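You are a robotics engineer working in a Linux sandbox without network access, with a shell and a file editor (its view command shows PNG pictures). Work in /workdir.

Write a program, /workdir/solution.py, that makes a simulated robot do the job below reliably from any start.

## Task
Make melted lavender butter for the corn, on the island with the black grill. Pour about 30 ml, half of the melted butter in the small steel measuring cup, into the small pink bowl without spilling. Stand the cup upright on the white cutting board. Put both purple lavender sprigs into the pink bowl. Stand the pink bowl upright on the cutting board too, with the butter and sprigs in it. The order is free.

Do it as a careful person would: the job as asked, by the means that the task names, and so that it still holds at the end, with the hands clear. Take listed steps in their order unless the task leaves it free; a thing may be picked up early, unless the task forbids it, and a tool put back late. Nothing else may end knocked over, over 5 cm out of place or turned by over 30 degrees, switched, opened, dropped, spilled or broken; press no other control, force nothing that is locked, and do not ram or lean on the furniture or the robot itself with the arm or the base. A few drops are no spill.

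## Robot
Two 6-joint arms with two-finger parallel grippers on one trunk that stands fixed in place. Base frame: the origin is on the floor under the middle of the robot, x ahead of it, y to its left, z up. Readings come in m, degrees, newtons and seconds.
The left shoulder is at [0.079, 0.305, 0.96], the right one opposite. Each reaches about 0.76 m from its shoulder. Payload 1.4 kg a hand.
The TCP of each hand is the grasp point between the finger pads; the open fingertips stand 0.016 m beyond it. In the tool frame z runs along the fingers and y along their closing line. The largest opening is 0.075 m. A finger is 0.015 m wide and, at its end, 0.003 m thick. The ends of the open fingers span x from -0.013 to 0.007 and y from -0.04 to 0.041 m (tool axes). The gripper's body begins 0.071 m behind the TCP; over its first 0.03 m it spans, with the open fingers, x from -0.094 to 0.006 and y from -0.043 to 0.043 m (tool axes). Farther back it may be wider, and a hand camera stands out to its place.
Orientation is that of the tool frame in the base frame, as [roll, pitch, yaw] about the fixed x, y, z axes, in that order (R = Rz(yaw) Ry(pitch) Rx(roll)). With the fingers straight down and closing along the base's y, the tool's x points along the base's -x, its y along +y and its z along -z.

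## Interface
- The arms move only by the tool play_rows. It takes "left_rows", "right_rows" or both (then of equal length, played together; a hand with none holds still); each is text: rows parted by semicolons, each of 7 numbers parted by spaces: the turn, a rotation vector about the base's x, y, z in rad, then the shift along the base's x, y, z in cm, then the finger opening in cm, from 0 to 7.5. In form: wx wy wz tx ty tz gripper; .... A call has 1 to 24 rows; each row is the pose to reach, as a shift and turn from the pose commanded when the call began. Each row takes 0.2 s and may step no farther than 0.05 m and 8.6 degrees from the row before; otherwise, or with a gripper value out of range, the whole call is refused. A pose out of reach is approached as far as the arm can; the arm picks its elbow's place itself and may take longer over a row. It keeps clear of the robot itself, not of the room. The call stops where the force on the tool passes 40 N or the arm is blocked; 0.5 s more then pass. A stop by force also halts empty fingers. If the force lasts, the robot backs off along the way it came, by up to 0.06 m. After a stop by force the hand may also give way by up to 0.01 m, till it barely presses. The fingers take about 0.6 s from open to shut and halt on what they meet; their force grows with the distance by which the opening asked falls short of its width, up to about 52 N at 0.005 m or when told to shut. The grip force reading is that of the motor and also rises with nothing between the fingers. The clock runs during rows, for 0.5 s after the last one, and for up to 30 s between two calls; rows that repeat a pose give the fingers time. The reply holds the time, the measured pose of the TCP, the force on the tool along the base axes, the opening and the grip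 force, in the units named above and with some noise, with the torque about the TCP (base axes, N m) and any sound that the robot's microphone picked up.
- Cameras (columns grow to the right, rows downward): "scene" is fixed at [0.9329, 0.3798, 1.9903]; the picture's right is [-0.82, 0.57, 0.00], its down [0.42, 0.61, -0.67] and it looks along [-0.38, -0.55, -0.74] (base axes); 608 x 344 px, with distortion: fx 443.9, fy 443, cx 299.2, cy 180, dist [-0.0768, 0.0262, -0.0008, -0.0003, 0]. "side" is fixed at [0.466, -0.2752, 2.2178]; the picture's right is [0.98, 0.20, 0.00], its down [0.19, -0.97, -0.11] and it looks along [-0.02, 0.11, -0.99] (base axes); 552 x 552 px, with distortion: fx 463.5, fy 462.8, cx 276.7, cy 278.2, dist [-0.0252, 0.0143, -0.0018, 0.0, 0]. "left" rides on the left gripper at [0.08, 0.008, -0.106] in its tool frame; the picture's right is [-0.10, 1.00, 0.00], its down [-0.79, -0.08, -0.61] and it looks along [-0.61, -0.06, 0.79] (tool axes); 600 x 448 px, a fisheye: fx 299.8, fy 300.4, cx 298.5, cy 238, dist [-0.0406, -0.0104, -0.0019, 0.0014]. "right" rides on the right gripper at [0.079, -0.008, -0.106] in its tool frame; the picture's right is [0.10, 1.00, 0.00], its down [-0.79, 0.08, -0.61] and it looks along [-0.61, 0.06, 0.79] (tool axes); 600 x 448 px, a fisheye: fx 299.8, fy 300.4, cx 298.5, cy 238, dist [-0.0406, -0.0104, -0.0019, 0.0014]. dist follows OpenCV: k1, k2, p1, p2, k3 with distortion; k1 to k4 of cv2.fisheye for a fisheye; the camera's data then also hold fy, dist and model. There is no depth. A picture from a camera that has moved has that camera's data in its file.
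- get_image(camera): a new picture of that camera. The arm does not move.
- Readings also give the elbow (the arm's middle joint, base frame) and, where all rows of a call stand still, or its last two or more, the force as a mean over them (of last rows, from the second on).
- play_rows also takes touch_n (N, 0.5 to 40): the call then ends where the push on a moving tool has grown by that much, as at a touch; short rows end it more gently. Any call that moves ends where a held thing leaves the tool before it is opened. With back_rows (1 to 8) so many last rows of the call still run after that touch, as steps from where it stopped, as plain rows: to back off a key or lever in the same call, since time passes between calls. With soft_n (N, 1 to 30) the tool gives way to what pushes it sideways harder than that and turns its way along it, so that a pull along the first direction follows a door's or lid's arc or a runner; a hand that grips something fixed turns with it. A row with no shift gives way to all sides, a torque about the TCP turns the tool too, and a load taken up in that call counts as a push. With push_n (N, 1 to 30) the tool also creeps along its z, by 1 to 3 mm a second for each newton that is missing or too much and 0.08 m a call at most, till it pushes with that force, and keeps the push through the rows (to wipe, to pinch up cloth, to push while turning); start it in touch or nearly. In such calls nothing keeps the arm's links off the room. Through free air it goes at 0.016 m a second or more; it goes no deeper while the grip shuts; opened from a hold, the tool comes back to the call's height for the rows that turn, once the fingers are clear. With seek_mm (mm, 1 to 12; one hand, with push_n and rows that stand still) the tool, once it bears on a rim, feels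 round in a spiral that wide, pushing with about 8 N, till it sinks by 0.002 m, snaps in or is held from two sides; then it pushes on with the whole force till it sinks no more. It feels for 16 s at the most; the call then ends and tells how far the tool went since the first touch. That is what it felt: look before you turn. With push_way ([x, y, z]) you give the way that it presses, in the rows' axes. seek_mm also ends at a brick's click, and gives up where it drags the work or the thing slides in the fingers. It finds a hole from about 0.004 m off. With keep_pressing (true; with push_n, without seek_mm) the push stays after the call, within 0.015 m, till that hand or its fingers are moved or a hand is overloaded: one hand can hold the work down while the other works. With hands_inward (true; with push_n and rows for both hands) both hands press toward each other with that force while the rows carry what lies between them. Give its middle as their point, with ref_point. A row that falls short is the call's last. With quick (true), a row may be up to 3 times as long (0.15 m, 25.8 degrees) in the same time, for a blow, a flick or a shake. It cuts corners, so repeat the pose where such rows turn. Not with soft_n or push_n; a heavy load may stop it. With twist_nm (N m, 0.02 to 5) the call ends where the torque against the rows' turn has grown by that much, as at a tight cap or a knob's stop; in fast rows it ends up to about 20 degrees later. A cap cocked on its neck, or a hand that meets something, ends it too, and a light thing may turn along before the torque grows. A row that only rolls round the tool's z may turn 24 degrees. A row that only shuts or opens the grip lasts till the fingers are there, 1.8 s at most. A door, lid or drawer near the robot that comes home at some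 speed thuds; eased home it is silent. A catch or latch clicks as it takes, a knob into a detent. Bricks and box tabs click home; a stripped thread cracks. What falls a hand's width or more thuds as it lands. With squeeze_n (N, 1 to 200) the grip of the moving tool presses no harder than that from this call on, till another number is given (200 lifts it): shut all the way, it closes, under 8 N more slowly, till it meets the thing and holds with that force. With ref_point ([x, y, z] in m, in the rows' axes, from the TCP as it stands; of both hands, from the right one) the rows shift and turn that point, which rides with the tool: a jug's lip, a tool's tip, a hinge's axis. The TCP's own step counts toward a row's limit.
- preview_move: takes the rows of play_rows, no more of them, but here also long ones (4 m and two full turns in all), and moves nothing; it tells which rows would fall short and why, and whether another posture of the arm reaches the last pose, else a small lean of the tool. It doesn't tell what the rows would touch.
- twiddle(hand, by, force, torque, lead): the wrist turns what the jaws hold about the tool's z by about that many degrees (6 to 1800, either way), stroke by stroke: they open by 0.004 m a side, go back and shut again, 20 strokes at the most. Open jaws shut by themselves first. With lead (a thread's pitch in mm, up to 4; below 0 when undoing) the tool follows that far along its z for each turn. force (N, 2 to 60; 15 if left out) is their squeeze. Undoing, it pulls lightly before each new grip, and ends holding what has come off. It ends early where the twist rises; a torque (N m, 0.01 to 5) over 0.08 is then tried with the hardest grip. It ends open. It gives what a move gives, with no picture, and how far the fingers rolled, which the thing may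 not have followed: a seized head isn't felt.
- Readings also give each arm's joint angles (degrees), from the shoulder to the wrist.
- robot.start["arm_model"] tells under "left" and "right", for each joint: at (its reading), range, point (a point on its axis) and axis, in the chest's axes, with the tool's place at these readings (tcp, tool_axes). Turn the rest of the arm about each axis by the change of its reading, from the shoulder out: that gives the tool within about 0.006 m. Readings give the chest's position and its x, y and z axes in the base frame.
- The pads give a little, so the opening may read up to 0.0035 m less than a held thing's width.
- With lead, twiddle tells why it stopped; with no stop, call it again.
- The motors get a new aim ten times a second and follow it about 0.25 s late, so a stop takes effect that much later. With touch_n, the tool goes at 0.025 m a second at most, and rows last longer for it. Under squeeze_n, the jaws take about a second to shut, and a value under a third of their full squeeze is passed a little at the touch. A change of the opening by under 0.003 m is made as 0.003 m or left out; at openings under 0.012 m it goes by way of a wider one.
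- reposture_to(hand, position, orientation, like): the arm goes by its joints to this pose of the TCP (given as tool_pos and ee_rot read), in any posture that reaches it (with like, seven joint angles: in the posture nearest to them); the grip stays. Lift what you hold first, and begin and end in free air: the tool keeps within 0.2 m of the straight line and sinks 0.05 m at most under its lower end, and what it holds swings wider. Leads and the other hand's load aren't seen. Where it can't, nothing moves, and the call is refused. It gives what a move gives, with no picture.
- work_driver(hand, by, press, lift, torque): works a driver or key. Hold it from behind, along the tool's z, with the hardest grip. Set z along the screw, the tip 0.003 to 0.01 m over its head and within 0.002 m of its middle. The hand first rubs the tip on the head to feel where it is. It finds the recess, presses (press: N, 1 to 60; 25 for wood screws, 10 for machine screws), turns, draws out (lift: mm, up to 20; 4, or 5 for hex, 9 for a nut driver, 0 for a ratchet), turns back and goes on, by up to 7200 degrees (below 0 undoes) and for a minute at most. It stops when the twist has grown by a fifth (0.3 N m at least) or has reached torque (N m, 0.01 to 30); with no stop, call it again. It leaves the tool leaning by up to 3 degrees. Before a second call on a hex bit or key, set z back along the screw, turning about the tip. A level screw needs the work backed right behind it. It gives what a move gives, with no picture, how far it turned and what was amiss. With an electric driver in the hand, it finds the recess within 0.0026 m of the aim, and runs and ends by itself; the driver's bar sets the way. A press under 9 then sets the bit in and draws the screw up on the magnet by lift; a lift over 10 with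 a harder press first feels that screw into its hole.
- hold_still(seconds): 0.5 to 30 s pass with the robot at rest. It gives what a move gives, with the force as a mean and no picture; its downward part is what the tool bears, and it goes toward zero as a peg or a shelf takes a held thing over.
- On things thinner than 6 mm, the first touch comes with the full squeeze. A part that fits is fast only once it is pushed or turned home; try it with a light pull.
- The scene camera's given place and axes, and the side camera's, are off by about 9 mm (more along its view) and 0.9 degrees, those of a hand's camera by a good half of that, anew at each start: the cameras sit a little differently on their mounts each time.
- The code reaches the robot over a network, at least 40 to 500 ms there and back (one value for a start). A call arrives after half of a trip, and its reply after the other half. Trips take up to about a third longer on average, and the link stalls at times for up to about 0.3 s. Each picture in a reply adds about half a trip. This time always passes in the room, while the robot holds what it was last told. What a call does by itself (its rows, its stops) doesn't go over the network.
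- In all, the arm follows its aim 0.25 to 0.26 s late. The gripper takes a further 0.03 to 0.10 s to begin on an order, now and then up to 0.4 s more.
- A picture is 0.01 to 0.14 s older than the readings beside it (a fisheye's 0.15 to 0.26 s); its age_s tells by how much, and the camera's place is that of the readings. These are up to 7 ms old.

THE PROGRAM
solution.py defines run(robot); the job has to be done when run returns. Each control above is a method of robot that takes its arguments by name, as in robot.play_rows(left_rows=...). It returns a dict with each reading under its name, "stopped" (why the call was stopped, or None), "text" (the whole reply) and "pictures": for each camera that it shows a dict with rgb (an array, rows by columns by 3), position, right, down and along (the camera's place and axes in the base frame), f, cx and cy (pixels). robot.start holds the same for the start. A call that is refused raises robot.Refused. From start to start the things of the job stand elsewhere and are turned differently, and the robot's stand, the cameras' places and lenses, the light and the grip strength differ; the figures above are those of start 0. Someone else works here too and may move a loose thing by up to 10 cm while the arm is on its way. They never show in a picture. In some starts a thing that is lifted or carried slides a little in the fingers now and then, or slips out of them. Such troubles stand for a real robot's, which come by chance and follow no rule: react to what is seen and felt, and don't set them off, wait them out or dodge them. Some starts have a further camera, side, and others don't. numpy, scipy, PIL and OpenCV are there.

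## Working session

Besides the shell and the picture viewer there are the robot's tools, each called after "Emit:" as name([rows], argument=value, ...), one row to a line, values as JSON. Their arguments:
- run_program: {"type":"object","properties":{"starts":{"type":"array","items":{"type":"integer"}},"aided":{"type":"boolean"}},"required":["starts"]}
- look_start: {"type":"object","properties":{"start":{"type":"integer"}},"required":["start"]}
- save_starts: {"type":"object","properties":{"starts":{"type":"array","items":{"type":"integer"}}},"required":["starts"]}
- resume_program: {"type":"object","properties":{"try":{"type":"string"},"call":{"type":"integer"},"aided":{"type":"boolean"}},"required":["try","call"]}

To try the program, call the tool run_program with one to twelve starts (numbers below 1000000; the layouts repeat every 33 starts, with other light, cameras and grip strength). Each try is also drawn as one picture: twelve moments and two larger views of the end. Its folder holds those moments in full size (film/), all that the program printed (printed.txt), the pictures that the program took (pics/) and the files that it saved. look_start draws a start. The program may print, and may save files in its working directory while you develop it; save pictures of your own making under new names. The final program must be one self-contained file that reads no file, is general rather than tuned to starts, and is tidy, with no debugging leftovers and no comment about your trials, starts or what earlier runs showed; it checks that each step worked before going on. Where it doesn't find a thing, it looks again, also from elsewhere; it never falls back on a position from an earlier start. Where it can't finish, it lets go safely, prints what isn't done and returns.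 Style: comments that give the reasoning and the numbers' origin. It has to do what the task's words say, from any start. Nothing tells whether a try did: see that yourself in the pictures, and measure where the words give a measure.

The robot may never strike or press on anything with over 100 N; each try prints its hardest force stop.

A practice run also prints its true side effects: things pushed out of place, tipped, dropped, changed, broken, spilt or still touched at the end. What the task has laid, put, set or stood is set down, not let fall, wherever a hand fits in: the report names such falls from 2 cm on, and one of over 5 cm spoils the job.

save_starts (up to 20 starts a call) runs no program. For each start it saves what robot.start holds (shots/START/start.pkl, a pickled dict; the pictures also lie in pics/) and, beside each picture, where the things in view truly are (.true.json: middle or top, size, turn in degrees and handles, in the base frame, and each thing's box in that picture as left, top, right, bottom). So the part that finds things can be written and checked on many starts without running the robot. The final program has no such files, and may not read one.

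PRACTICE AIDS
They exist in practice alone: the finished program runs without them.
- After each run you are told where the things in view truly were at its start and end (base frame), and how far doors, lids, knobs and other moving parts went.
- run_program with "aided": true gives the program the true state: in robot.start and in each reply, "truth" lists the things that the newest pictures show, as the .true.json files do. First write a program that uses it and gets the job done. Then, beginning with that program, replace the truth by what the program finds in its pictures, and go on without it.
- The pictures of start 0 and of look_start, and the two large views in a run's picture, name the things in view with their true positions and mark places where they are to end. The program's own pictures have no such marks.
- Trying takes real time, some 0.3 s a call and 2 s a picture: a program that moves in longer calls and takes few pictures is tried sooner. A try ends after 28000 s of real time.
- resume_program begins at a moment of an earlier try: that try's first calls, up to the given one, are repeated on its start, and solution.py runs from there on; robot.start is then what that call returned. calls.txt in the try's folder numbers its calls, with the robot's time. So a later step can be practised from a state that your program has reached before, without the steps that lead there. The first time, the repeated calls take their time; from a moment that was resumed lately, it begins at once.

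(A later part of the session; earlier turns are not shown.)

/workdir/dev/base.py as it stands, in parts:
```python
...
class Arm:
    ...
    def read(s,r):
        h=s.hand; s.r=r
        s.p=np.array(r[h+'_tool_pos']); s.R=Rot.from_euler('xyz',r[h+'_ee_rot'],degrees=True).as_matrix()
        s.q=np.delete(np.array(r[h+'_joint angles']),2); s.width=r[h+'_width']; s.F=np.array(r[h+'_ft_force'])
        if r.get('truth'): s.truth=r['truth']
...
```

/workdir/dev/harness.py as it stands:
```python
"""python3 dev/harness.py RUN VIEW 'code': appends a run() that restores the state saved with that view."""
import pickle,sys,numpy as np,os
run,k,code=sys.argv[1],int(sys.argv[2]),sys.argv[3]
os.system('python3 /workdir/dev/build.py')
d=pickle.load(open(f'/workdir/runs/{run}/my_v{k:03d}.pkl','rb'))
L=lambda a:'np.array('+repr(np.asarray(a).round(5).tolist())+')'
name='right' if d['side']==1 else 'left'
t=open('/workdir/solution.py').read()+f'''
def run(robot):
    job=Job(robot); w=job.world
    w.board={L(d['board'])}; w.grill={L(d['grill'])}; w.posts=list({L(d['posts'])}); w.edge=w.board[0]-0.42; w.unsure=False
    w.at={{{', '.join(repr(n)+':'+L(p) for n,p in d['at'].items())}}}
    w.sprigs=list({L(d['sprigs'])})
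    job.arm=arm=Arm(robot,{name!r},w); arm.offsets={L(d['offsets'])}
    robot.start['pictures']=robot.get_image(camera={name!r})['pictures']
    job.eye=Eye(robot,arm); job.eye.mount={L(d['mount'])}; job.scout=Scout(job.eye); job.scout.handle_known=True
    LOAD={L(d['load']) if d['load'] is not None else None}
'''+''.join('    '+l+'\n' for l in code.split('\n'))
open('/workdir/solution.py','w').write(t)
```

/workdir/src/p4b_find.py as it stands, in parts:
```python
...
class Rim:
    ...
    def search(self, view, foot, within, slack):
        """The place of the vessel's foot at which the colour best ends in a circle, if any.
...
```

```bash
cd /workdir; sed -n 421,830p src/p6_job.py
```

```text
        arm.rise(0.03)
        return False

    def come_over(self, vessel, choose):
        """Brings the open fingers over a vessel as it stands now; gives the chosen grasp."""
        for count in range(TRIES):
            if vessel is CUP and not self.scout.handle_known:
                self.scout.locate(CUP)
            grasp = choose()
            self.arm.opening = STRADDLE
            if self.approach(vessel, grasp, count > 1) and grasp_room(self.arm, vessel, grasp) > 0:
                debug('grasp', heading(grasp[:2, 3]), grasp_room(self.arm, vessel, grasp))
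                return grasp
        raise Trouble(f"the {vessel.name} does not stay in its place")

    def take(self, vessel, choose):
        arm, world = self.arm, self.world
        grasp = self.come_over(vessel, choose)
        pose = world.at[vessel.name]
        arm.slide(pose @ vessel.above(grasp, 0.03))
        arm.slide(pose @ grasp, tries=2)
        debug('at grasp', (inverse(pose @ grasp) @ arm.pose)[:3, 3])
        if length((arm.pose - pose @ grasp)[:3, 3]) > 0.008:
            raise Trouble(f"the fingers do not get down on the {vessel.name}'s wall")
        arm.grip(0)
        debug('force', arm.reply[arm.name + "_gripper_force"], 'width', arm.width)
        if not EMPTY < arm.width < 0.011:
            raise Trouble(f"the fingers did not close on the {vessel.name}'s wall")
        self.held, arm.load = (vessel, world.at.pop(vessel.name)), vessel.load(grasp)
        arm.slide(shift(z=CARRY) @ pose @ inverse(arm.load.pose), 0.004, 5)
        debug('lifted', (inverse(pose) @ arm.pose @ arm.load.pose)[:3, 2:].T.ravel(), arm.width)
        # A good hold reads 4.5 mm or more; the fingers' very ends give way, and then read less.
        if arm.width < 0.0036:
            raise Trouble(f"the {vessel.name} has slid in the fingers")

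    def carry(self, goal):
        arm = self.arm
        arm.follow(arm.way_with_load(goal), STEADY)
        arm.slide(goal @ inverse(arm.load.pose), 0.004)

    def stand(self, place):
        """Stands the held vessel at a place, lets go of it and takes the hand away."""
        arm, vessel = self.arm, self.held[0]
        tool = place @ inverse(arm.load.pose)
        if arm.room(arm.solve(tool), load=arm.load, load_touches=("top",)) < -0.004:
            raise Trouble(f"there is no room to stand the {vessel.name}")
        self.carry(shift(z=CARRY) @ place)
        arm.slide(shift(z=0.012) @ tool, 0.003, 2)
        if not arm.press(tool[2, 3] - 0.025):
            raise Trouble(f"nothing bears the {vessel.name}")
        debug('stood', (inverse(place) @ arm.pose @ arm.load.pose)[:3, 2:].T.ravel(), arm.width)
        self.release()
        arm.rise(vessel.hover)

    def release(self):
        """Opens the fingers, and notes that a vessel that was in them is now under them."""
        arm = self.arm
        if self.held is not None:
            pose = arm.pose @ arm.load.pose
            self.world.at[self.held[0].name] = (shift(*pose[:2, 3], self.world.footing(pose[:3, 3]))
                                                @ turn("z", heading(pose[:2, 0])))
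            if self.held[0] is CUP:
                self.scout.cup_sightings = []
        opening = 0.016 if self.held is None else STRADDLE
        self.held = arm.load = None
        arm.grip(max(opening, arm.opening))

    def place_worth(self, vessel, load, keep_free=None):
        return board_places(self.arm, vessel, load, keep_free)[0].max(initial=-1)

    def stand_on_board(self, keep_free=None):
        arm, vessel = self.arm, self.held[0]
        worth, places = board_places(arm, vessel, arm.load, keep_free)
        if worth.max(initial=-1) < -0.02:
            raise Trouble(f"there is no place on the board for the {vessel.name}")
        # Of the good places, take one that needs little carrying and turning.
        now = arm.pose @ arm.load.pose
        way = length((places - now)[:, :2, 3]) + 0.002 * angle_between(places, now)
        best = np.argmax(worth - 0.004 * way)
        debug('place', vessel.name, worth[best], places[best][:2, 3], inside_board(places[best][:3, 3], self.world.board))
        self.stand(places[best])
        self.scout.locate(vessel)

    def bowl_grasp(self):
        def dislike(around):
            # A sprig that lies against the wall would come between it and the inner finger.
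            return sum(0.006 * (np.abs(wrap(2 * (around - yaw))) < 50) for yaw in self.world.laid)

        return best_grasp(self.arm, BOWL, lambda load, _: self.place_worth(BOWL, load), dislike)

    def bowl_spots(self):
        """Where on the board the bowl will be best stood, so that the cup can leave it room."""
        if self.on_board(BOWL):
            return None
        cup = self.world.at.pop("cup")
        try:
            worth, places = board_places(self.arm, BOWL, BOWL.load(self.bowl_grasp()))
            return np.unique(places[worth > worth.max(initial=-1) - 0.004, :2, 3].round(3), axis=0)
        except Trouble:
            return None
        finally:
            self.world.at["cup"] = cup

    def move_bowl(self):
        self.take(BOWL, self.bowl_grasp)
        self.stand_on_board()

    def move_cup(self):
        spots = self.bowl_spots()
        self.take(CUP, lambda: best_grasp(self.arm, CUP,
                                          lambda load, _: self.place_worth(CUP, load, spots),
                                          np.zeros_like))
        self.stand_on_board(spots)

    # -- pouring -----------------------------------------------------------------------------
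    def pour(self):
        spots = self.bowl_spots()

        def worth_of(load, needed):
            worth = best_pour(self.eye, load)[0]
            return worth if worth < needed else min(worth, self.place_worth(CUP, load, spots))

        self.take(CUP, lambda: best_grasp(self.arm, CUP, worth_of, np.zeros_like))
        # Above the bowl's rim, the cup is safe wherever someone may have put the bowl.
        self.arm.rise(BOWL_HEIGHT + 0.015 - CARRY, CREEP)
        self.meter(*self.aim_cup())
        self.stand_on_board(spots)
        # From above the pool's edge is less sharp, so this only catches a pour that fell short.
        for view, foot in self.scout.into_bowl(2):
            if (pool := butter_in_bowl(view, foot)) is not None:
                debug('poured', self.poured, pool)
                self.poured = self.poured if pool > 0.7 * WANTED else pool
                break
        if self.poured < 0.8 * WANTED:
            raise Trouble("too little butter is in the bowl")

    def aim_cup(self):
        """Brings the lip over the bowl as it stands now; gives the pour's spout and heading."""
        arm = self.arm
        for _ in range(4):
            bowl = self.world.at["bowl"]
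            worth, spout, towards = best_pour(self.eye, arm.load)
            debug('pour', worth, spout, towards)
            if worth < -0.015:
                raise Trouble("the cup cannot be tipped over the bowl as it is held")
            # If the cup hides the rim, it looks again tipped a little further and from higher up.
            aims = (shift(z=np.array([0, 0, 0.03, 0.06]))
                    @ pouring_pose(bowl, spout, towards, TILTS[0] + np.array([0, 9, 0, 0])))
            for aim in aims[arm.room(arm.solve(aims @ inverse(arm.load.pose)), load=arm.load) > 0]:
                self.carry(aim)
                if self.scout.spot(BOWL, self.eye.look()) is not None:
                    break
            else:
                raise Trouble("the bowl is not under the cup")
            debug('aim', (self.world.at["bowl"] - bowl)[:3, 3])
            if length((self.world.at["bowl"] - bowl)[:2, 3]) < MOVED:
                return spout, towards
        raise Trouble("the bowl does not stay in its place")

    def watch_pool(self, bowl):
        """The ml in the bowl, if they can be seen; it has to be still at that pose."""
        for _ in range(2):
            view = self.eye.look()
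            foot = self.scout.spot(BOWL, view)
            if foot is not None and length(foot[:2] - bowl[:2, 3]) < 2 * MOVED:
                return butter_in_bowl(view, foot)
        raise Trouble("the bowl is no longer under the cup")

    def meter(self, spout, towards):
        """Tips the cup step by step till as much has run out as should."""
        arm, bowl = self.arm, self.world.at["bowl"]
        gauge, tilt, full = Gauge(self.poured), TILTS[0], 0

        def tip(to, pace):
            nonlocal tilt
            cups = pouring_pose(bowl, spout, towards, np.linspace(tilt, to, 12))
            path = arm.solve(cups @ inverse(arm.load.pose))
            tilt = to
            arm.follow(path + np.linspace(1, 0, 12)[:, None] * (arm.q - path[0]), pace)

        try:
            to = OUTFLOW[0, 0] - 5
            # Whatever the tilt says, two looks that show more than enough end the pour.
            while self.poured < WANTED - TRICKLE - 0.7 and full < 2 and to <= TILTS[-1]:
                tip(to, (0.005, 1.5))
                arm.wait(2)     # the butter runs on for about so long
                if (pool := self.watch_pool(bowl)) is not None:
                    gauge.note(tilt, pool)
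                    full += pool > WANTED + 1
                self.poured, to = gauge.poured(tilt), gauge.next_tilt(tilt)
                debug('meter', round(tilt, 1), round(float(np.degrees(np.arccos((arm.pose @ arm.load.pose)[2, 2]))), 1), 'pool', pool, 'poured', self.poured, 'e', np.average(gauge.errors, weights=gauge.belief), (self.world.at['bowl'] - bowl)[:3, 3], arm.width)
        finally:
            self.poured = max(gauge.poured(tilt), WANTED * (full > 1))
            if arm.width > EMPTY:
                tip(TILTS[0], (0.01, 3.5))
        # Let the last drop fall while the lip is still over the bowl.
        arm.wait(2)

    # -- sprigs ------------------------------------------------------------------------------
    def sprig_plan(self):
        """Puts first a sprig that can be taken; gives the grasp, and the pull if it is a rake."""
        sprigs = self.world.sprigs
        # A pinch snaps a sprig round, which can flick one that lies close by. So the one nearer
        # to the island's edge goes first: what it hits flies inward.
        sprigs.sort(key=lambda pose: pose[0, 3])
        for best in (best_sprig_grasp, best_rake):
            for _ in sprigs:
                if (plan := best(self.eye, sprigs[0], sprigs[1:])) is not None:
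                    return plan[1:]
                sprigs.reverse()
        raise Trouble("the hand does not get at the sprig")

    def come_over_sprig(self):
        """Brings the fingers over a sprig as it lies now; gives the plan, or None if there is none."""
        arm, world, scout = self.arm, self.world, self.scout
        for count in range(TRIES):
            if not world.sprigs and not scout.locate_sprig():
                return None
            grasp, pull = self.sprig_plan()
            planned = world.sprigs[0]
            hover = arm.solve(over_sprig(arm, planned @ grasp))
            arm.opening = SPRIG_OPENING if pull is None else 0
            arm.go(hover)
            view = self.eye.look()
            scout.spot(BOWL, view, passing=True)
            if not scout.spot_sprigs(view, 0.13):
                debug('not seen from hover')
                if not scout.locate_sprig():
                    return None
                arm.go(hover)
            sprig = world.sprigs[0]
            room = sprig_room(self.eye, sprig, grasp, arm.opening)[0]
            debug('hover sprig', (inverse(planned) @ sprig)[:3, 3], angle_between(planned, sprig), room, 'along skew pitch lean', np.r_[1000 * apply(grasp, [(0, 0, 0.016)])[0, 0], wrap(2 * heading(grasp[:2, 1]) - 180) / 2, -np.degrees(np.arcsin(grasp[2, :2]))].round(), pull)
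            if length((sprig - planned)[:2, 3]) > 2 * MOVED or room <= 0:
                continue
            # From low down the fingers hide some or all of it, so that look only counts for a move.
            arm.slide(over_sprig(arm, sprig @ grasp, 0.35), 0.01, 1, STEADY)
            seen = scout.spot_sprigs(self.eye.look(), 0.13)
            debug('low look sprig', world.sprigs[0] is not sprig, (inverse(sprig) @ world.sprigs[0])[:3, 3], angle_between(sprig, world.sprigs[0]))
            # Along the sprig, a look tells its place only half as well as across it.
            moved = length((inverse(sprig) @ world.sprigs[0])[:2, 3] * [0.5, 1]) > MOVED
            if (seen or count > 0) and not moved:
                world.sprigs[0] = sprig
                return grasp, pull
            arm.rise(0.05)
        raise Trouble("the sprig does not stay in its place")

    def move_sprig(self):
        arm, world = self.arm, self.world
        if (plan := self.come_over_sprig()) is None:
            # One that slipped out of the fingers may have fallen into the bowl.
            if not self.bowl_shows(len(self.world.laid) + 1):
                raise Trouble("no loose sprig was found")
            self.world.laid.append(0)
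            return
        (grasp, pull), sprig = plan, world.sprigs[0]
        tool = sprig @ grasp
        arm.slide(shift(z=0.018) @ tool, 0.0015)
        if not arm.press(tool[2, 3] - 0.012):
            raise Trouble("the fingers do not meet the worktop")
        debug('pressed', (inverse(sprig) @ arm.pose @ inverse(grasp))[:3, 3])
        if pull is not None:
            steps = np.outer(sprig[:3, :3] @ pull, np.linspace(0, 1, 15)[1:])
            arm.play(np.eye(4), shift(*steps), push_n=3, push_way=[0, 0, -1])
            debug('raked', (inverse(sprig) @ arm.pose @ inverse(grasp))[:3, 3])
            arm.rise(SPRIG_HOVER)
            world.sprigs[0] = sprig @ shift(*pull)
            self.scout.locate_sprig()
            debug('now at', (inverse(sprig) @ world.sprigs[0])[:3, 3], angle_between(sprig, world.sprigs[0]))
            return
        # A leaning hand rests on one fingertip, which lifts as it closes: so press in between.
        arm.grip(0.013)
        arm.press(tool[2, 3] - 0.012)
        # Under 8 N the fingers shut slowly, and do not ride up over the thin stem. Once they
        # are on it, they take it firmly.
        arm.grip(0, 6)
        debug('width', arm.width)
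        arm.grip(0, 15)
        debug('tight', arm.width)
        arm.load = held_sprig(grasp)
        arm.check_load()
        debug('draw', (clear_of_bowl(arm, arm.pose) - arm.pose)[:3, 3])
        # An end that lies under the bowl would tip it over on the way up.
        self.pinch = clear_of_bowl(arm, arm.pose)
        arm.slide(self.pinch, 0.004, 2)
        arm.rise(SPRIG_HOVER)
        self.lay_sprig()
        self.check_sprigs()

    def lay_sprig(self):
        arm, world, trust = self.arm, self.world, False
        for _ in range(TRIES):
            bowl = world.at["bowl"]
            room, tool = best_release(arm, arm.load.pose, self.world.laid, arm.pose)
            if room < 0:
                raise Trouble("the hand does not get into the bowl")
            # It is carried just over the rim, so that it would not fall far if it slipped.
            over = tool @ arm.load.pose
            over[2, 3] = bowl[2, 3] + BOWL_HEIGHT + 0.013
            try:
                way = arm.way_with_load(over)
            except Trouble:
                # A big turn may only be possible joint by joint.
                way = arm.way_to(arm.solve(over @ inverse(arm.load.pose)))
            arm.follow(way)
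            debug('over', (arm.pose @ arm.load.pose)[2, 3] - TOP)
            view = self.eye.look()
            seen = self.scout.spot(BOWL, view) is not None or BOWL_RIM.is_at(view, bowl[:3, 3])
            if not (seen or trust):
                debug('bowl not seen under sprig')
                # The camera may be level with the rim: then a look from elsewhere has to do.
                self.scout.locate(BOWL)
                trust = True
            elif self.stays(BOWL, bowl):
                break
            debug('hover bowl', (world.at["bowl"] - bowl)[:3, 3])
        else:
            raise Trouble("the bowl does not stay in its place")
        debug('release', room, arm.width)
        tool = world.at["bowl"] @ inverse(bowl) @ tool
        arm.slide(shift(z=0.025) @ tool, 0.003, 2)
        arm.slide(tool, tries=2)
        self.world.laid.append(heading((arm.pose @ arm.load.pose)[:2, 0]))
        world.sprigs.pop(0)
        self.release()
        arm.rise(0.06)

    def return_sprig(self):
        """Takes the held sprig down to where it lay, or beside that if the bowl is there now."""
        arm = self.arm
        tool = clear_of_bowl(arm, self.pinch)
        arm.go(arm.solve(over_sprig(arm, tool)))
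        arm.slide(shift(z=0.012) @ tool, 0.004, 2, STEADY)
        self.world.sprigs[0] = tool @ arm.load.pose

    # -- checking and recovering -------------------------------------------------------------
    def bowl_shows(self, count):
        return any(sprigs_in_bowl(*sighting) >= count for sighting in self.scout.into_bowl(3))

    def check_sprigs(self):
        """Tells whether the bowl shows all sprigs that were laid into it."""
        count = len(self.world.laid)
        if count == 0 or self.bowl_shows(count):
            return True
        # One sprig may hide the other, so it counts as missing only if it is clearly seen outside.
        if self.scout.sweep(3 - count, 0.42):
            self.world.laid.pop()
            raise Trouble("a sprig lies outside the bowl")
        return False

    def inspect(self):
        """Looks at everything once more; what is amiss then counts as not done."""
        world, scout = self.world, self.scout
        middle = (world.at["bowl"] + world.at["cup"])[:2, 3] / 2
        scout.find_board_again(scout.tour(surround(middle, 0.2, 0), (0.3, 0.55), 2))
        scout.locate(CUP)
        scout.locate(BOWL)
        if not self.check_sprigs():
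            print("Not sure: a sprig that was laid is seen neither in the bowl nor outside it.")
        debug('inspect', world.board, {k: (v[:3, 3], inside_board(v[:3, 3], world.board).round(3)) for k, v in world.at.items()})

    def attempt(self, action, *arguments):
        """Does one thing of a recovery, whose other things have to follow in any case."""
        try:
            action(*arguments)
        except self.troubles as trouble:
            print(f"While recovering: {trouble}.")
            debug('TROUBLE in recovery', trouble)

    def recover(self):
        """Stands down what the hand still holds, takes the hand up, and looks what has moved."""
        arm = self.arm
        if self.held is not None:
            vessel, origin = self.held
            # A vessel goes back if it has only just been lifted, or is to be taken again:
            # at its old place the hand is known to get at it.
            back = (length((arm.pose @ arm.load.pose - origin)[:2, 3]) < 0.03
                    or vessel is CUP and self.pour in self.left_to_do())
            ways = (lambda: self.stand(origin), self.stand_on_board)
            for way in ways if back else ways[::-1]:
                if self.held is not None and arm.width > EMPTY:
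                    self.attempt(way)
        elif arm.load is not None and arm.width > EMPTY:
            self.attempt(self.return_sprig)
        if arm.load is not None and arm.width > EMPTY:
            self.attempt(arm.press, TOP)
        self.attempt(self.release)
        self.attempt(arm.rise, max(TOP + 0.13 - arm.pose[2, 3], 0.02))
        for vessel in (BOWL, CUP):
            self.attempt(self.scout.locate, vessel)


def run(robot):
    job = Job(robot)
    try:
        job.prepare()
    except job.troubles as trouble:
        print(f"Cannot begin: {trouble}.")
    else:
        job.work()
    for name in job.left_to_do().values():
        print(f"Not done: {name}.")
```

```bash
cd /workdir; python3 - <<'E'
import glob,re,numpy as np
rows=[]
for f in sorted(glob.glob('runs/0*_start*/log.txt')):
    n=int(f.split('/')[1][:3])
    if not (30<=n<=44 or n==63): continue
    L=open(f).read().splitlines()
    plan=None; pr=None
    for i,l in enumerate(L):
        if 'hover sprig' in l:
            m=re.search(r'lean \[([^\]]*)\]',l)
            plan=[float(x) for x in m.group(1).split()] if m else None
        if '] pressed' in l:
            pr=[float(x) for x in re.search(r'pressed \[([^\]]*)\]',l).group(1).split()]
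        m=re.search(r'\] width ([\d.e-]+)',l)
        if m and plan and i+1<len(L) and 'tight' in L[i+1]:
            rows.append((n,int(f.split('start')[1].split('/')[0]),*plan,*[1000*x for x in pr],1000*float(m.group(1)),1000*float(L[i+1].split()[-1])))
R=np.array(rows); print(R.shape)
np.set_printoptions(precision=1,suppress=True,linewidth=200)
print(np.histogram(R[:,-2],bins=np.arange(0,10,0.5)))
print('run start along skew pitch lean px py pz w6 w15')
for r in R[R[:,-2]<5.2]: print(r)
for k,name in ((2,'along'),(3,'skew'),(4,'pitch'),(5,'lean')):
    print(name,[(v,int((np.abs(R[:,k])==v).sum()),int(((np.abs(R[:,k])==v)&(R[:,-2]<5.2)).sum())) for v in np.unique(np.abs(R[:,k]))])
E
```

```text
(172, 11)
(array([ 1,  1,  0,  0,  0,  1,  1,  4,  5,  6, 24, 47, 63, 18,  1,  0,  0,  0,  0]), array([0. , 0.5, 1. , 1.5, 2. , 2.5, 3. , 3.5, 4. , 4.5, 5. , 5.5, 6. , 6.5, 7. , 7.5, 8. , 8.5, 9. , 9.5]))
run start along skew pitch lean px py pz w6 w15
[ 32.  245.    7.    0.   10.   -0.    0.2   0.5   1.2   4.6   4.6]
[ 32.  246.   -7.    0.   40.   -0.    1.1   0.9   7.2   3.7   3.7]
[ 32.  247.   19.    0.   40.   -0.    0.1   0.5  -0.1   4.6   4.4]
[ 32.  249.   -5.    0.   40.   -4.    0.9  -2.1   5.3   5.1   4.9]
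[ 32.  249.    6.    0.   30.   -0.    0.6   0.    5.9   5.1   4.9]
[ 33.  246.   -7.    0.   40.   -0.   -0.1  -0.4   5.3   4.1   3.7]
[ 33.  250.    7.    0.   10.   -0.   -0.9   0.    1.2   4.2   4. ]
[ 37.  285.    8.    0.  -10.   -0.   -0.   -2.6   0.8   4.9   4.6]
[ 37.  318.    7.    0.   10.    8.    0.2  -3.7   5.2   3.2   2.9]
[ 38.  384.    8.    0.  -10.   -0.   -0.9  -0.5  -0.5   5.1   4.8]
[ 40.  400.   -7.  -30.  -10.   -8.   -0.2   0.9   3.9   3.9   3.9]
[ 41.  414.    5.    0.   40.   -0.    0.3  -1.1   3.4   5.    4.7]
[ 41.  422.    6.    0.   30.   -0.    0.6   1.6   4.    5.    4.5]
[ 41.  423.   -7.    0.   40.   -8.    0.7   1.3   7.    0.7   0.7]
[ 44.  429.   -8.    0.  -20.   -0.   -0.5   2.    0.4   4.8   4.5]
[ 44.  431.    6.    0.   30.   -0.    3.5  -0.6   2.9   4.8   5. ]
[ 44.  432.    5.    0.   40.   -0.    0.3   0.7   2.3   5.1   5.1]
[ 44.  440.    7.    0.   20.   -0.    3.   -2.3   3.5   0.    0. ]
[ 44.  440.   -7.    0.   40.    4.    0.5  -0.7   4.    4.    3.6]
[ 44.  440.   -8.    0.  -10.   -0.   -0.9  -0.3   1.1   3.6   3.4]
[ 63.  442.   -4.    0.  -20.   -0.    0.6  -2.2   0.4   5.1   5. ]
[ 63.  445.   19.    0.   40.   -4.    0.5   0.5   0.1   4.    4.3]
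[ 63.  446.    7.    0.   20.   -0.   -0.6   0.4   1.6   3.5   3.1]
[ 63.  447.    6.    0.   30.   -0.    0.4   0.3   3.4   2.5   2.3]
[ 63.  449.   19.    0.   40.   -8.   -0.6   0.8   8.7   4.6   4.3]
[ 63.  450.    8.    0.  -20.   -0.   -0.5  -1.8  -0.1   4.    3.6]
along [(np.float64(0.0), 2, 0), (np.float64(4.0), 2, 1), (np.float64(5.0), 38, 3), (np.float64(6.0), 23, 4), (np.float64(7.0), 81, 10), (np.float64(8.0), 13, 5), (np.float64(12.0), 1, 0), (np.float64(17.0), 1, 0), (np.float64(19.0), 11, 3)]
skew [(np.float64(0.0), 164, 25), (np.float64(15.0), 5, 0), (np.float64(30.0), 3, 1)]
pitch [(np.float64(0.0), 3, 0), (np.float64(10.0), 34, 7), (np.float64(20.0), 51, 5), (np.float64(30.0), 22, 4), (np.float64(40.0), 62, 10)]
lean [(np.float64(0.0), 131, 19), (np.float64(4.0), 19, 3), (np.float64(8.0), 22, 4)]
```

```bash
cd /workdir; sed -n 1,30p runs/063_start436/log.txt | cut -c1-220; echo; sed -n 1,26p runs/063_start451/log.txt | cut -c1-220; ls runs/063_start436; grep -l "fingers hold nothing\|left the tool\|has slid" runs/0[3-6]*_start*/log.txt | wc -l
```

```text
[41s cpu 15 v7] calib True [-0.0375  0.3773 -0.5295 -4.4208  3.2307  6.0654] [ 0.0013  0.0014 -0.0006  0.7723  0.2067 -0.3768] True 14
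[83s cpu 41 v11] world [0.738  0.5087 0.    ] [0.558  1.0447 4.    ] [array([0.546 , 0.3007, 0.04  , 1.05  ]), array([0.65  , 0.1647, 0.065 , 1.05  ])] {'bowl': (array([0.4918, 0.7422, 0.92  ]), 0.0), 'cup': (array([0.53
[83s cpu 41 v11] STEP pour
[114s cpu 42 v12] hover cup [ 0.0037  0.001  -0.0031] 0.0
[118s cpu 42 v13] low look cup True [0. 0. 0.] 0.0
[118s cpu 42 v13] grasp -60.0 0.0093
[121s cpu 42 v13] at grasp [ 0.0002  0.0008 -0.    ]
[123s cpu 43 v13] force 49.6 width 0.0071
[126s cpu 43 v13] miss [-0.0063 -0.0023 -0.019 ] 3.4891 []
[127s cpu 43 v13] lifted [-0.007  -0.0067  1.      0.0004  0.0004  0.0284] 0.007
[131s cpu 43 v13] pour 0.0061 105 -60
[135s cpu 44 v13] TROUBLE the arm was stopped: stopped in row 10 (left hand): the held thing left the tool; the commanded pose is now the measured one
[145s cpu 46 v15] STEP pour
[149s cpu 47 v16] hover cup [-0.0002  0.0019  0.0009] 0.0
[152s cpu 48 v17] low look cup True [0. 0. 0.] 0.0
[152s cpu 48 v17] grasp -45.0 0.0071
[159s cpu 48 v17] at grasp [0.0012 0.0005 0.0011]
[161s cpu 48 v17] force 49.6 width 0.0075
[164s cpu 48 v17] miss [-0.0063 -0.003  -0.0226] 3.7134 []
[166s cpu 48 v17] lifted [-0.0005 -0.0034  1.     -0.0005 -0.0004  0.0318] 0.0073
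[169s cpu 48 v17] pour 0.0003 120 -60
[175s cpu 49 v18] aim [0.0024 0.0009 0.0013]
[183s cpu 49 v19] meter 41.7 41.6 pool None poured 0.5339 e 0.0 [ 0.0008 -0.0029 -0.0012] 0.0066
[188s cpu 49 v20] meter 44.2 44.5 pool None poured 1.392 e 0.0 [ 0.0011 -0.0021 -0.0006] 0.0066
[193s cpu 50 v21] meter 46.7 46.6 pool None poured 3.4924 e 0.0 [ 0.0013 -0.003  -0.0002] 0.0066
[198s cpu 50 v22] meter 49.2 49.5 pool None poured 7.2654 e 0.0 [ 0.0012 -0.0026 -0.0008] 0.0066
[204s cpu 50 v23] meter 51.7 51.7 pool None poured 12.0555 e 0.0 [ 0.0018 -0.0019 -0.0002] 0.0066
[209s cpu 50 v24] pool 28 [0.0306 0.0006 0.0005] 0.0002
[209s cpu 50 v24] meter 54.2 54.0 pool 10.4222 poured 11.3006 e -2.785 [ 0.0013 -0.0025 -0.0005] 0.0066
[214s cpu 51 v25] meter 56.7 57.0 pool None poured 16.7172 e -2.785 [ 0.0015 -0.0024 -0.    ] 0.0066

[36s cpu 14 v7] calib True [-0.1116 -0.2285 -0.2604 -2.4247 -0.9918  0.4816] [-0.0012 -0.0008 -0.0041  0.199  -0.1582  0.2917] True 14
[66s cpu 40 v11] world [ 0.732  -0.4474 -1.    ] [0.564  0.0866 2.    ] [array([ 0.54  , -0.6554,  0.04  ,  1.05  ]), array([ 0.652 , -0.8234,  0.065 ,  1.05  ])] {'bowl': (array([ 0.4964, -0.2386,  0.92  ]), 0.0), 'cup'
[66s cpu 40 v11] STEP pour
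[97s cpu 42 v12] hover cup [ 0.0024 -0.0021  0.0021] 0.0
[100s cpu 42 v13] low look cup True [0. 0. 0.] 0.0
[100s cpu 42 v13] grasp 120.0 0.0093
[104s cpu 42 v13] at grasp [-0.0006 -0.0005 -0.0002]
[105s cpu 42 v13] force 58.2 width 0.007
[108s cpu 42 v13] miss [-0.0064  0.0004 -0.0169] 2.8196 []
[109s cpu 42 v13] lifted [-0.0082  0.0054  1.     -0.0006 -0.0002  0.029 ] 0.0066
[113s cpu 42 v13] TROUBLE the arm was stopped: stopped in row 14 (right hand): the held thing left the tool; the commanded pose is now the measured one
[134s cpu 46 v18] STEP pour
[140s cpu 48 v19] hover cup [ 0.0033 -0.004   0.0008] 2.0
[143s cpu 48 v20] low look cup True [0. 0. 0.] 0.0
[143s cpu 48 v20] grasp 135.0 0.0093
[146s cpu 48 v20] at grasp [-0.0007  0.0013  0.0003]
[148s cpu 48 v20] force 57.9 width 0.0062
[151s cpu 48 v20] miss [-0.0066 -0.0002 -0.0177] 2.9433 []
[152s cpu 48 v20] lifted [-0.0094 -0.0052  0.9999  0.0003  0.0011  0.0284] 0.0061
[156s cpu 48 v20] pour 0.0139 -75 75
[165s cpu 50 v21] aim [ 0.0005  0.0007 -0.001 ]
[173s cpu 50 v22] meter 41.7 41.8 pool 0.0 poured 0.016 e -0.6144 [-0.0002 -0.0004 -0.0001] 0.0058
[179s cpu 51 v23] meter 44.2 43.7 pool 0.0 poured 0.0477 e -1.2929 [-0.0005 -0.0009  0.0004] 0.0058
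[184s cpu 51 v24] meter 46.7 46.9 pool 0.0 poured 0.1234 e -2.5915 [-0.0006 -0.0014 -0.0006] 0.0058
[189s cpu 51 v25] meter 49.2 49.2 pool 0.0 poured 0.2208 e -4.5972 [-0.0043 -0.0059  0.0041] 0.0058
[194s cpu 51 v26] pool 47 [0.0182 0.0015 0.0018] 0.0002
calls.txt
film
film.png
log.txt
my_v000.pkl
my_v001.pkl
my_v002.pkl
my_v003.pkl
my_v004.pkl
my_v005.pkl
my_v006.pkl
my_v007.pkl
my_v008.pkl
my_v009.pkl
my_v010.pkl
my_v011.pkl
my_v012.pkl
my_v013.pkl
my_v014.pkl
my_v015.pkl
my_v016.pkl
my_v017.pkl
my_v018.pkl
my_v019.pkl
my_v020.pkl
my_v021.pkl
my_v022.pkl
my_v023.pkl
my_v024.pkl
my_v025.pkl
my_v026.pkl
my_v027.pkl
my_v028.pkl
my_v029.pkl
my_v030.pkl
my_v031.pkl
my_v032.pkl
my_v033.pkl
my_v034.pkl
my_v035.pkl
my_v036.pkl
my_v037.pkl
my_v038.pkl
my_v039.pkl
my_v040.pkl
my_v041.pkl
my_v042.pkl
my_v043.pkl
my_v044.pkl
my_v045.pkl
my_v046.pkl
my_v047.pkl
my_v048.pkl
pics
printed.txt
solution.py
14
```

```bash
cd /workdir; for f in runs/0[1-4]*_start*/log.txt runs/063*/log.txt; do awk -v f=$f '/STEP/{step=$NF} /TROUBLE/ && !/recovery/ && (step=="pour"||step=="move_cup"||step=="move_bowl"){ print f, step, substr(prev,1,70), "|", substr($0,1,110)} {prev=$0}' $f; done | sed 's/runs\///; s/\/log.txt//' | grep -v "no clear way\|out of the arm" | tail -60
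```

```text
017_start105 pour [133s cpu 48 v15] meter 50.0 49.8 6.0656 [-0.0006 -0.0039  0.0028] | [138s cpu 48 v16] TROUBLE the bowl is no longer under the cup
017_start105 pour [197s cpu 59 v21] width 0.0059 | [202s cpu 59 v21] TROUBLE the arm was stopped: stopped in row 7 (left hand): the held thing left the tool; the
032_start245 pour [107s cpu 37 v13] lifted [-0.0041  0.0077  1.     -0.     -0.0009  0.0 | [110s cpu 38 v13] TROUBLE the arm was stopped: stopped in row 5 (right hand): the held thing left the tool; th
037_start318 move_bowl [410s cpu 59 v42] not seen from hover | [435s cpu 64 v47] TROUBLE the bowl was not found
037_start318 move_bowl [508s cpu 73 v59] not seen from hover | [536s cpu 78 v64] TROUBLE the bowl was not found
037_start318 move_bowl [661s cpu 95 v83] lifted [ 0.0005 -0.0017  1.      0.0002  0.0003  0.0 | [661s cpu 95 v83] TROUBLE the bowl has slid in the fingers
037_start318 move_bowl [731s cpu 100 v88] miss [-0.0043 -0.0129 -0.0122] 4.302 [] | [733s cpu 100 v88] TROUBLE the arm was stopped: stopped in row 4 (right hand): the arm was blocked; the comman
040_start406 pour [126s cpu 42 v13] lifted [ 0.0131 -0.0089  0.9999 -0.0017  0.0001  0.0 | [126s cpu 42 v13] TROUBLE the cup has slid in the fingers
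044_start436 move_bowl [271s cpu 50 v30] STEP move_bowl | [271s cpu 50 v30] TROUBLE no grasp on the bowl will do
044_start436 move_bowl [272s cpu 50 v30] STEP move_bowl | [272s cpu 50 v30] TROUBLE no grasp on the bowl will do
044_start436 move_bowl [277s cpu 51 v30] STEP move_bowl | [277s cpu 51 v30] TROUBLE no grasp on the bowl will do
044_start436 move_bowl [278s cpu 51 v30] STEP move_bowl | [278s cpu 51 v30] TROUBLE no grasp on the bowl will do
044_start436 move_bowl [281s cpu 52 v30] STEP move_bowl | [281s cpu 52 v30] TROUBLE no grasp on the bowl will do
063_start436 pour [131s cpu 43 v13] pour 0.0061 105 -60 | [135s cpu 44 v13] TROUBLE the arm was stopped: stopped in row 10 (left hand): the held thing left the tool; th
063_start447 pour [142s cpu 43 v13] lifted [ 0.0061  0.002   1.     -0.0002 -0.0012  0.0 | [142s cpu 43 v13] TROUBLE the cup has slid in the fingers
063_start448 pour [140s cpu 43 v13] lifted [-0.0066 -0.0062  1.      0.0012 -0.0001  0.0 | [140s cpu 43 v13] TROUBLE the cup has slid in the fingers
063_start451 pour [109s cpu 42 v13] lifted [-0.0082  0.0054  1.     -0.0006 -0.0002  0.0 | [113s cpu 42 v13] TROUBLE the arm was stopped: stopped in row 14 (right hand): the held thing left the tool; t
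```

```bash
cd /workdir; grep -h "TROUBLE" runs/03[2-9]_start*/log.txt runs/04[0-4]_start*/log.txt runs/063*/log.txt | sed 's/^[^]]*] //; s/row [0-9]*/row N/; s/(left hand)\|(right hand)//' | cut -c1-100 | sort | uniq -c | sort -rn; grep -l "Cannot begin" runs/*/printed.txt | head; awk 'length>100{print FILENAME": "FNR": "length}' solution.py
python3 - <<'E'
import ast,re,collections
src=open('/workdir/solution.py').read(); t=ast.parse(src)
names=collections.Counter(n.id for n in ast.walk(t) if isinstance(n,ast.Name) and isinstance(n.ctx,ast.Load))
attrs=collections.Counter(n.attr for n in ast.walk(t) if isinstance(n,ast.Attribute) and isinstance(n.ctx,ast.Load))
for n in ast.walk(t):
    if isinstance(n,(ast.FunctionDef,ast.ClassDef)) and not names[n.name] and not attrs[n.name] and not n.name.startswith('__'): print('unused def',n.name)
    if isinstance(n,ast.Attribute) and isinstance(n.ctx,ast.Store) and not attrs[n.attr]: print('unused attr',n.attr,n.lineno)
for n in t.body:
    if isinstance(n,ast.Assign):
        for x in ast.walk(n):
            if isinstance(x,ast.Name) and isinstance(x.ctx,ast.Store) and not names[x.id]: print('unused global',x.id)
    if isinstance(n,(ast.Import,ast.ImportFrom)):
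        for a in n.names:
            if not names[a.asname or a.name]: print('unused import',a.name)
for f in ast.walk(t):
    if isinstance(f,ast.FunctionDef):
        ld={n.id for n in ast.walk(f) if isinstance(n,ast.Name) and isinstance(n.ctx,ast.Load)}
        for n in ast.walk(f):
            if isinstance(n,ast.Name) and isinstance(n.ctx,ast.Store) and n.id not in ld and n.id!='_': print('unused local',f.name,n.id,n.lineno)
        for a in f.args.args:
            if a.arg not in ld and a.arg!='self': print('unused arg',f.name,a.arg)
E
```

```text
     11 TROUBLE the hand does not get at the sprig
      5 TROUBLE no grasp on the bowl will do
      4 TROUBLE the arm was stopped: stopped in row N : the held thing left the tool; the commanded pose is 
      3 TROUBLE the sprig does not stay in its place
      3 TROUBLE the cup has slid in the fingers
      3 TROUBLE test drop
      2 TROUBLE the hand does not get into the bowl
      2 TROUBLE the fingers hold nothing
      2 TROUBLE the bowl was not found
      2 TROUBLE the bowl does not stay in its place
      2 TROUBLE no loose sprig was found
      2 TROUBLE a pose was out of the arm's reach
      1 TROUBLE the bowl is not under the sprig
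      1 TROUBLE the bowl has slid in the fingers
      1 TROUBLE the arm was stopped: stopped in row N : the force on the tool passed its limit at 40 N (the 
      1 TROUBLE the arm was stopped: stopped in row N : the arm was blocked; the commanded pose is now the m
      1 TROUBLE in recovery there is no room to stand the bowl
      1 TROUBLE in recovery the bowl was not found
      1 TROUBLE in recovery nothing bears the bowl
      1 TROUBLE a way leads out of the arm's reach
solution.py: 450: 101
solution.py: 637: 101
solution.py: 1163: 101
solution.py: 1442: 101
solution.py: 2069: 103
unused def run
unused arg butter_colour light
unused local find_edge red 859
unused local find_edge blue 859
unused arg purple_colour red
unused arg black_colour red
unused arg black_colour blue
unused arg mug_colour light
unused local find_sprigs red 931
```

```bash
cd /workdir; grep "TROUBLE" runs/04[0-4]_start*/log.txt runs/063*/log.txt | sed 's/runs\///; s/\/log.txt//' | cut -c1-130; for d in runs/04[0-4]_start* runs/063*; do echo -n "$(basename $d | sed 's/_start/:/') $(tail -1 $d/log.txt | cut -d' ' -f1 | tr -d '[')  "; done; sed -n '450p;637p;1163p;1442p;2069p' solution.py
```

```text
040_start400:[323s cpu 72 v36] TROUBLE the hand does not get at the sprig
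040_start400:[326s cpu 73 v36] TROUBLE the hand does not get at the sprig
040_start403:[267s cpu 54 v29] TROUBLE the hand does not get into the bowl
040_start406:[126s cpu 42 v13] TROUBLE the cup has slid in the fingers
041_start419:[317s cpu 59 v32] TROUBLE the hand does not get at the sprig
041_start419:[320s cpu 60 v32] TROUBLE the hand does not get at the sprig
041_start423:[383s cpu 64 v33] TROUBLE the fingers hold nothing
042_start403:[391s cpu 18 v24] TROUBLE the bowl does not stay in its place
042_start403:[501s cpu 33 v41] TROUBLE the bowl does not stay in its place
042_start403:[749s cpu 59 v74] TROUBLE the sprig does not stay in its place
042_start403:[797s cpu 67 v82] TROUBLE the sprig does not stay in its place
042_start403:[843s cpu 76 v90] TROUBLE the sprig does not stay in its place
044_start436:[257s cpu 49 v30] TROUBLE the hand does not get into the bowl
044_start436:[268s cpu 50 v30] TROUBLE the hand does not get at the sprig
044_start436:[271s cpu 50 v30] TROUBLE no grasp on the bowl will do
044_start436:[272s cpu 50 v30] TROUBLE no grasp on the bowl will do
044_start436:[273s cpu 50 v30] TROUBLE the hand does not get at the sprig
044_start436:[275s cpu 51 v30] TROUBLE the hand does not get at the sprig
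044_start436:[277s cpu 51 v30] TROUBLE no grasp on the bowl will do
044_start436:[278s cpu 51 v30] TROUBLE no grasp on the bowl will do
044_start436:[279s cpu 52 v30] TROUBLE the hand does not get at the sprig
044_start436:[281s cpu 52 v30] TROUBLE no grasp on the bowl will do
044_start440:[235s cpu 47 v26] TROUBLE the fingers hold nothing
063_start436:[135s cpu 44 v13] TROUBLE the arm was stopped: stopped in row 10 (left hand): the held thing left the tool; the comma
063_start447:[142s cpu 43 v13] TROUBLE the cup has slid in the fingers
063_start448:[140s cpu 43 v13] TROUBLE the cup has slid in the fingers
063_start451:[113s cpu 42 v13] TROUBLE the arm was stopped: stopped in row 14 (right hand): the held thing left the tool; the comm
040:400 475s  040:401 423s  040:402 438s  040:403 640s  040:404 377s  040:405 390s  040:406 419s  040:407 361s  040:408 606s  040:409 417s  040:410 434s  040:411 467s  041:403 417s  041:412 587s  041:413 437s  041:414 417s  041:415 400s  041:416 410s  041:418 360s  041:419 443s  041:420 378s  041:421 372s  041:422 423s  041:423 562s  042:403 868s  043:403 517s  044:424 377s  044:425 376s  044:426 434s  044:427 402s  044:428 394s  044:429 374s  044:430 376s  044:431 478s  044:432 371s  044:433 424s  044:436 303s  044:440 388s  063:436 437s  063:441 482s  063:442 512s  063:443 363s  063:444 417s  063:445 405s  063:446 392s  063:447 550s  063:448 436s  063:449 387s  063:450 365s  063:451 387s              poses = shift(states[..., 0], states[..., 1], states[..., 2]) @ turn("z", states[..., 3])
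        across *= np.sign(((self.pixels(points + 0.01 * outward) - pixels) * across).sum(1))[:, None]
                misses.append(2 * (views[0].project(apply(inverse(mount), fingertips(OPEN))) - tips))
    yaw, slant, roll = grid(np.arange(-180, 180, 15), np.arange(-30, 31, 15), np.arange(-40, 41, 10))
        """Brings the fingers over a sprig as it lies now; gives the plan, or None if there is none."""
```

```bash
cd /workdir; for d in runs/063*; do echo "$(basename $d) force $(grep -h '] force' $d/log.txt | awk '{print $6}' | tr '\n' ' ') | $(grep -h '] width\|] tight' $d/log.txt | awk '{print $NF*1000}' | tr '\n' ' ')"; done; cat runs/063_start446/printed.txt | cut -c1-600; sed -n 150,156p runs/044_start440/calls.txt | cut -c1-200; cat dev/pinch.sh | head -70
```

```text
063_start436 force 49.6 49.6 49.6  | 6.6 6.6 6.1 6.1 
063_start441 force 59.5 60.5  | 5.6 5.3 5.3 4.9 
063_start442 force 53.5 54.3  | 5.1 5 6.5 6 
063_start443 force 50.0 49.9  | 6.1 6.1 6.5 6.5 
063_start444 force 50.3 49.7  | 6.2 5.9 6.2 5.7 
063_start445 force 58.4 57.9  | 5.5 5.3 4 4.3 
063_start446 force 60.3 60.7  | 3.5 3.1 5.7 5.5 
063_start447 force 60.1 60.3 60.3  | 5.5 5.3 2.5 2.3 
063_start448 force 53.9 53.8 54.0  | 6.3 6 5.4 5.1 
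063_start449 force 54.4 53.9  | 5.6 5.3 4.6 4.3 
063_start450 force 58.0 57.8  | 5.4 5 4 3.6 
063_start451 force 58.2 57.9 58.0  | 5.6 5.3 5.8 5.5 
150 279.4 s play_rows
151 280.5 s hold_still
152 280.6 s get_image
153 285.1 s play_rows
154 289.1 s play_rows
155 290.1 s hold_still
156 290.2 s get_image
#!/bin/bash
code=$(sed -e "s/SEED/$1/; s/range(N)/range($2)/; s/STEPS/$3/" /tmp/pinch_code.txt)
python3 /workdir/dev/harness.py 044_start440 31 "$code"
```

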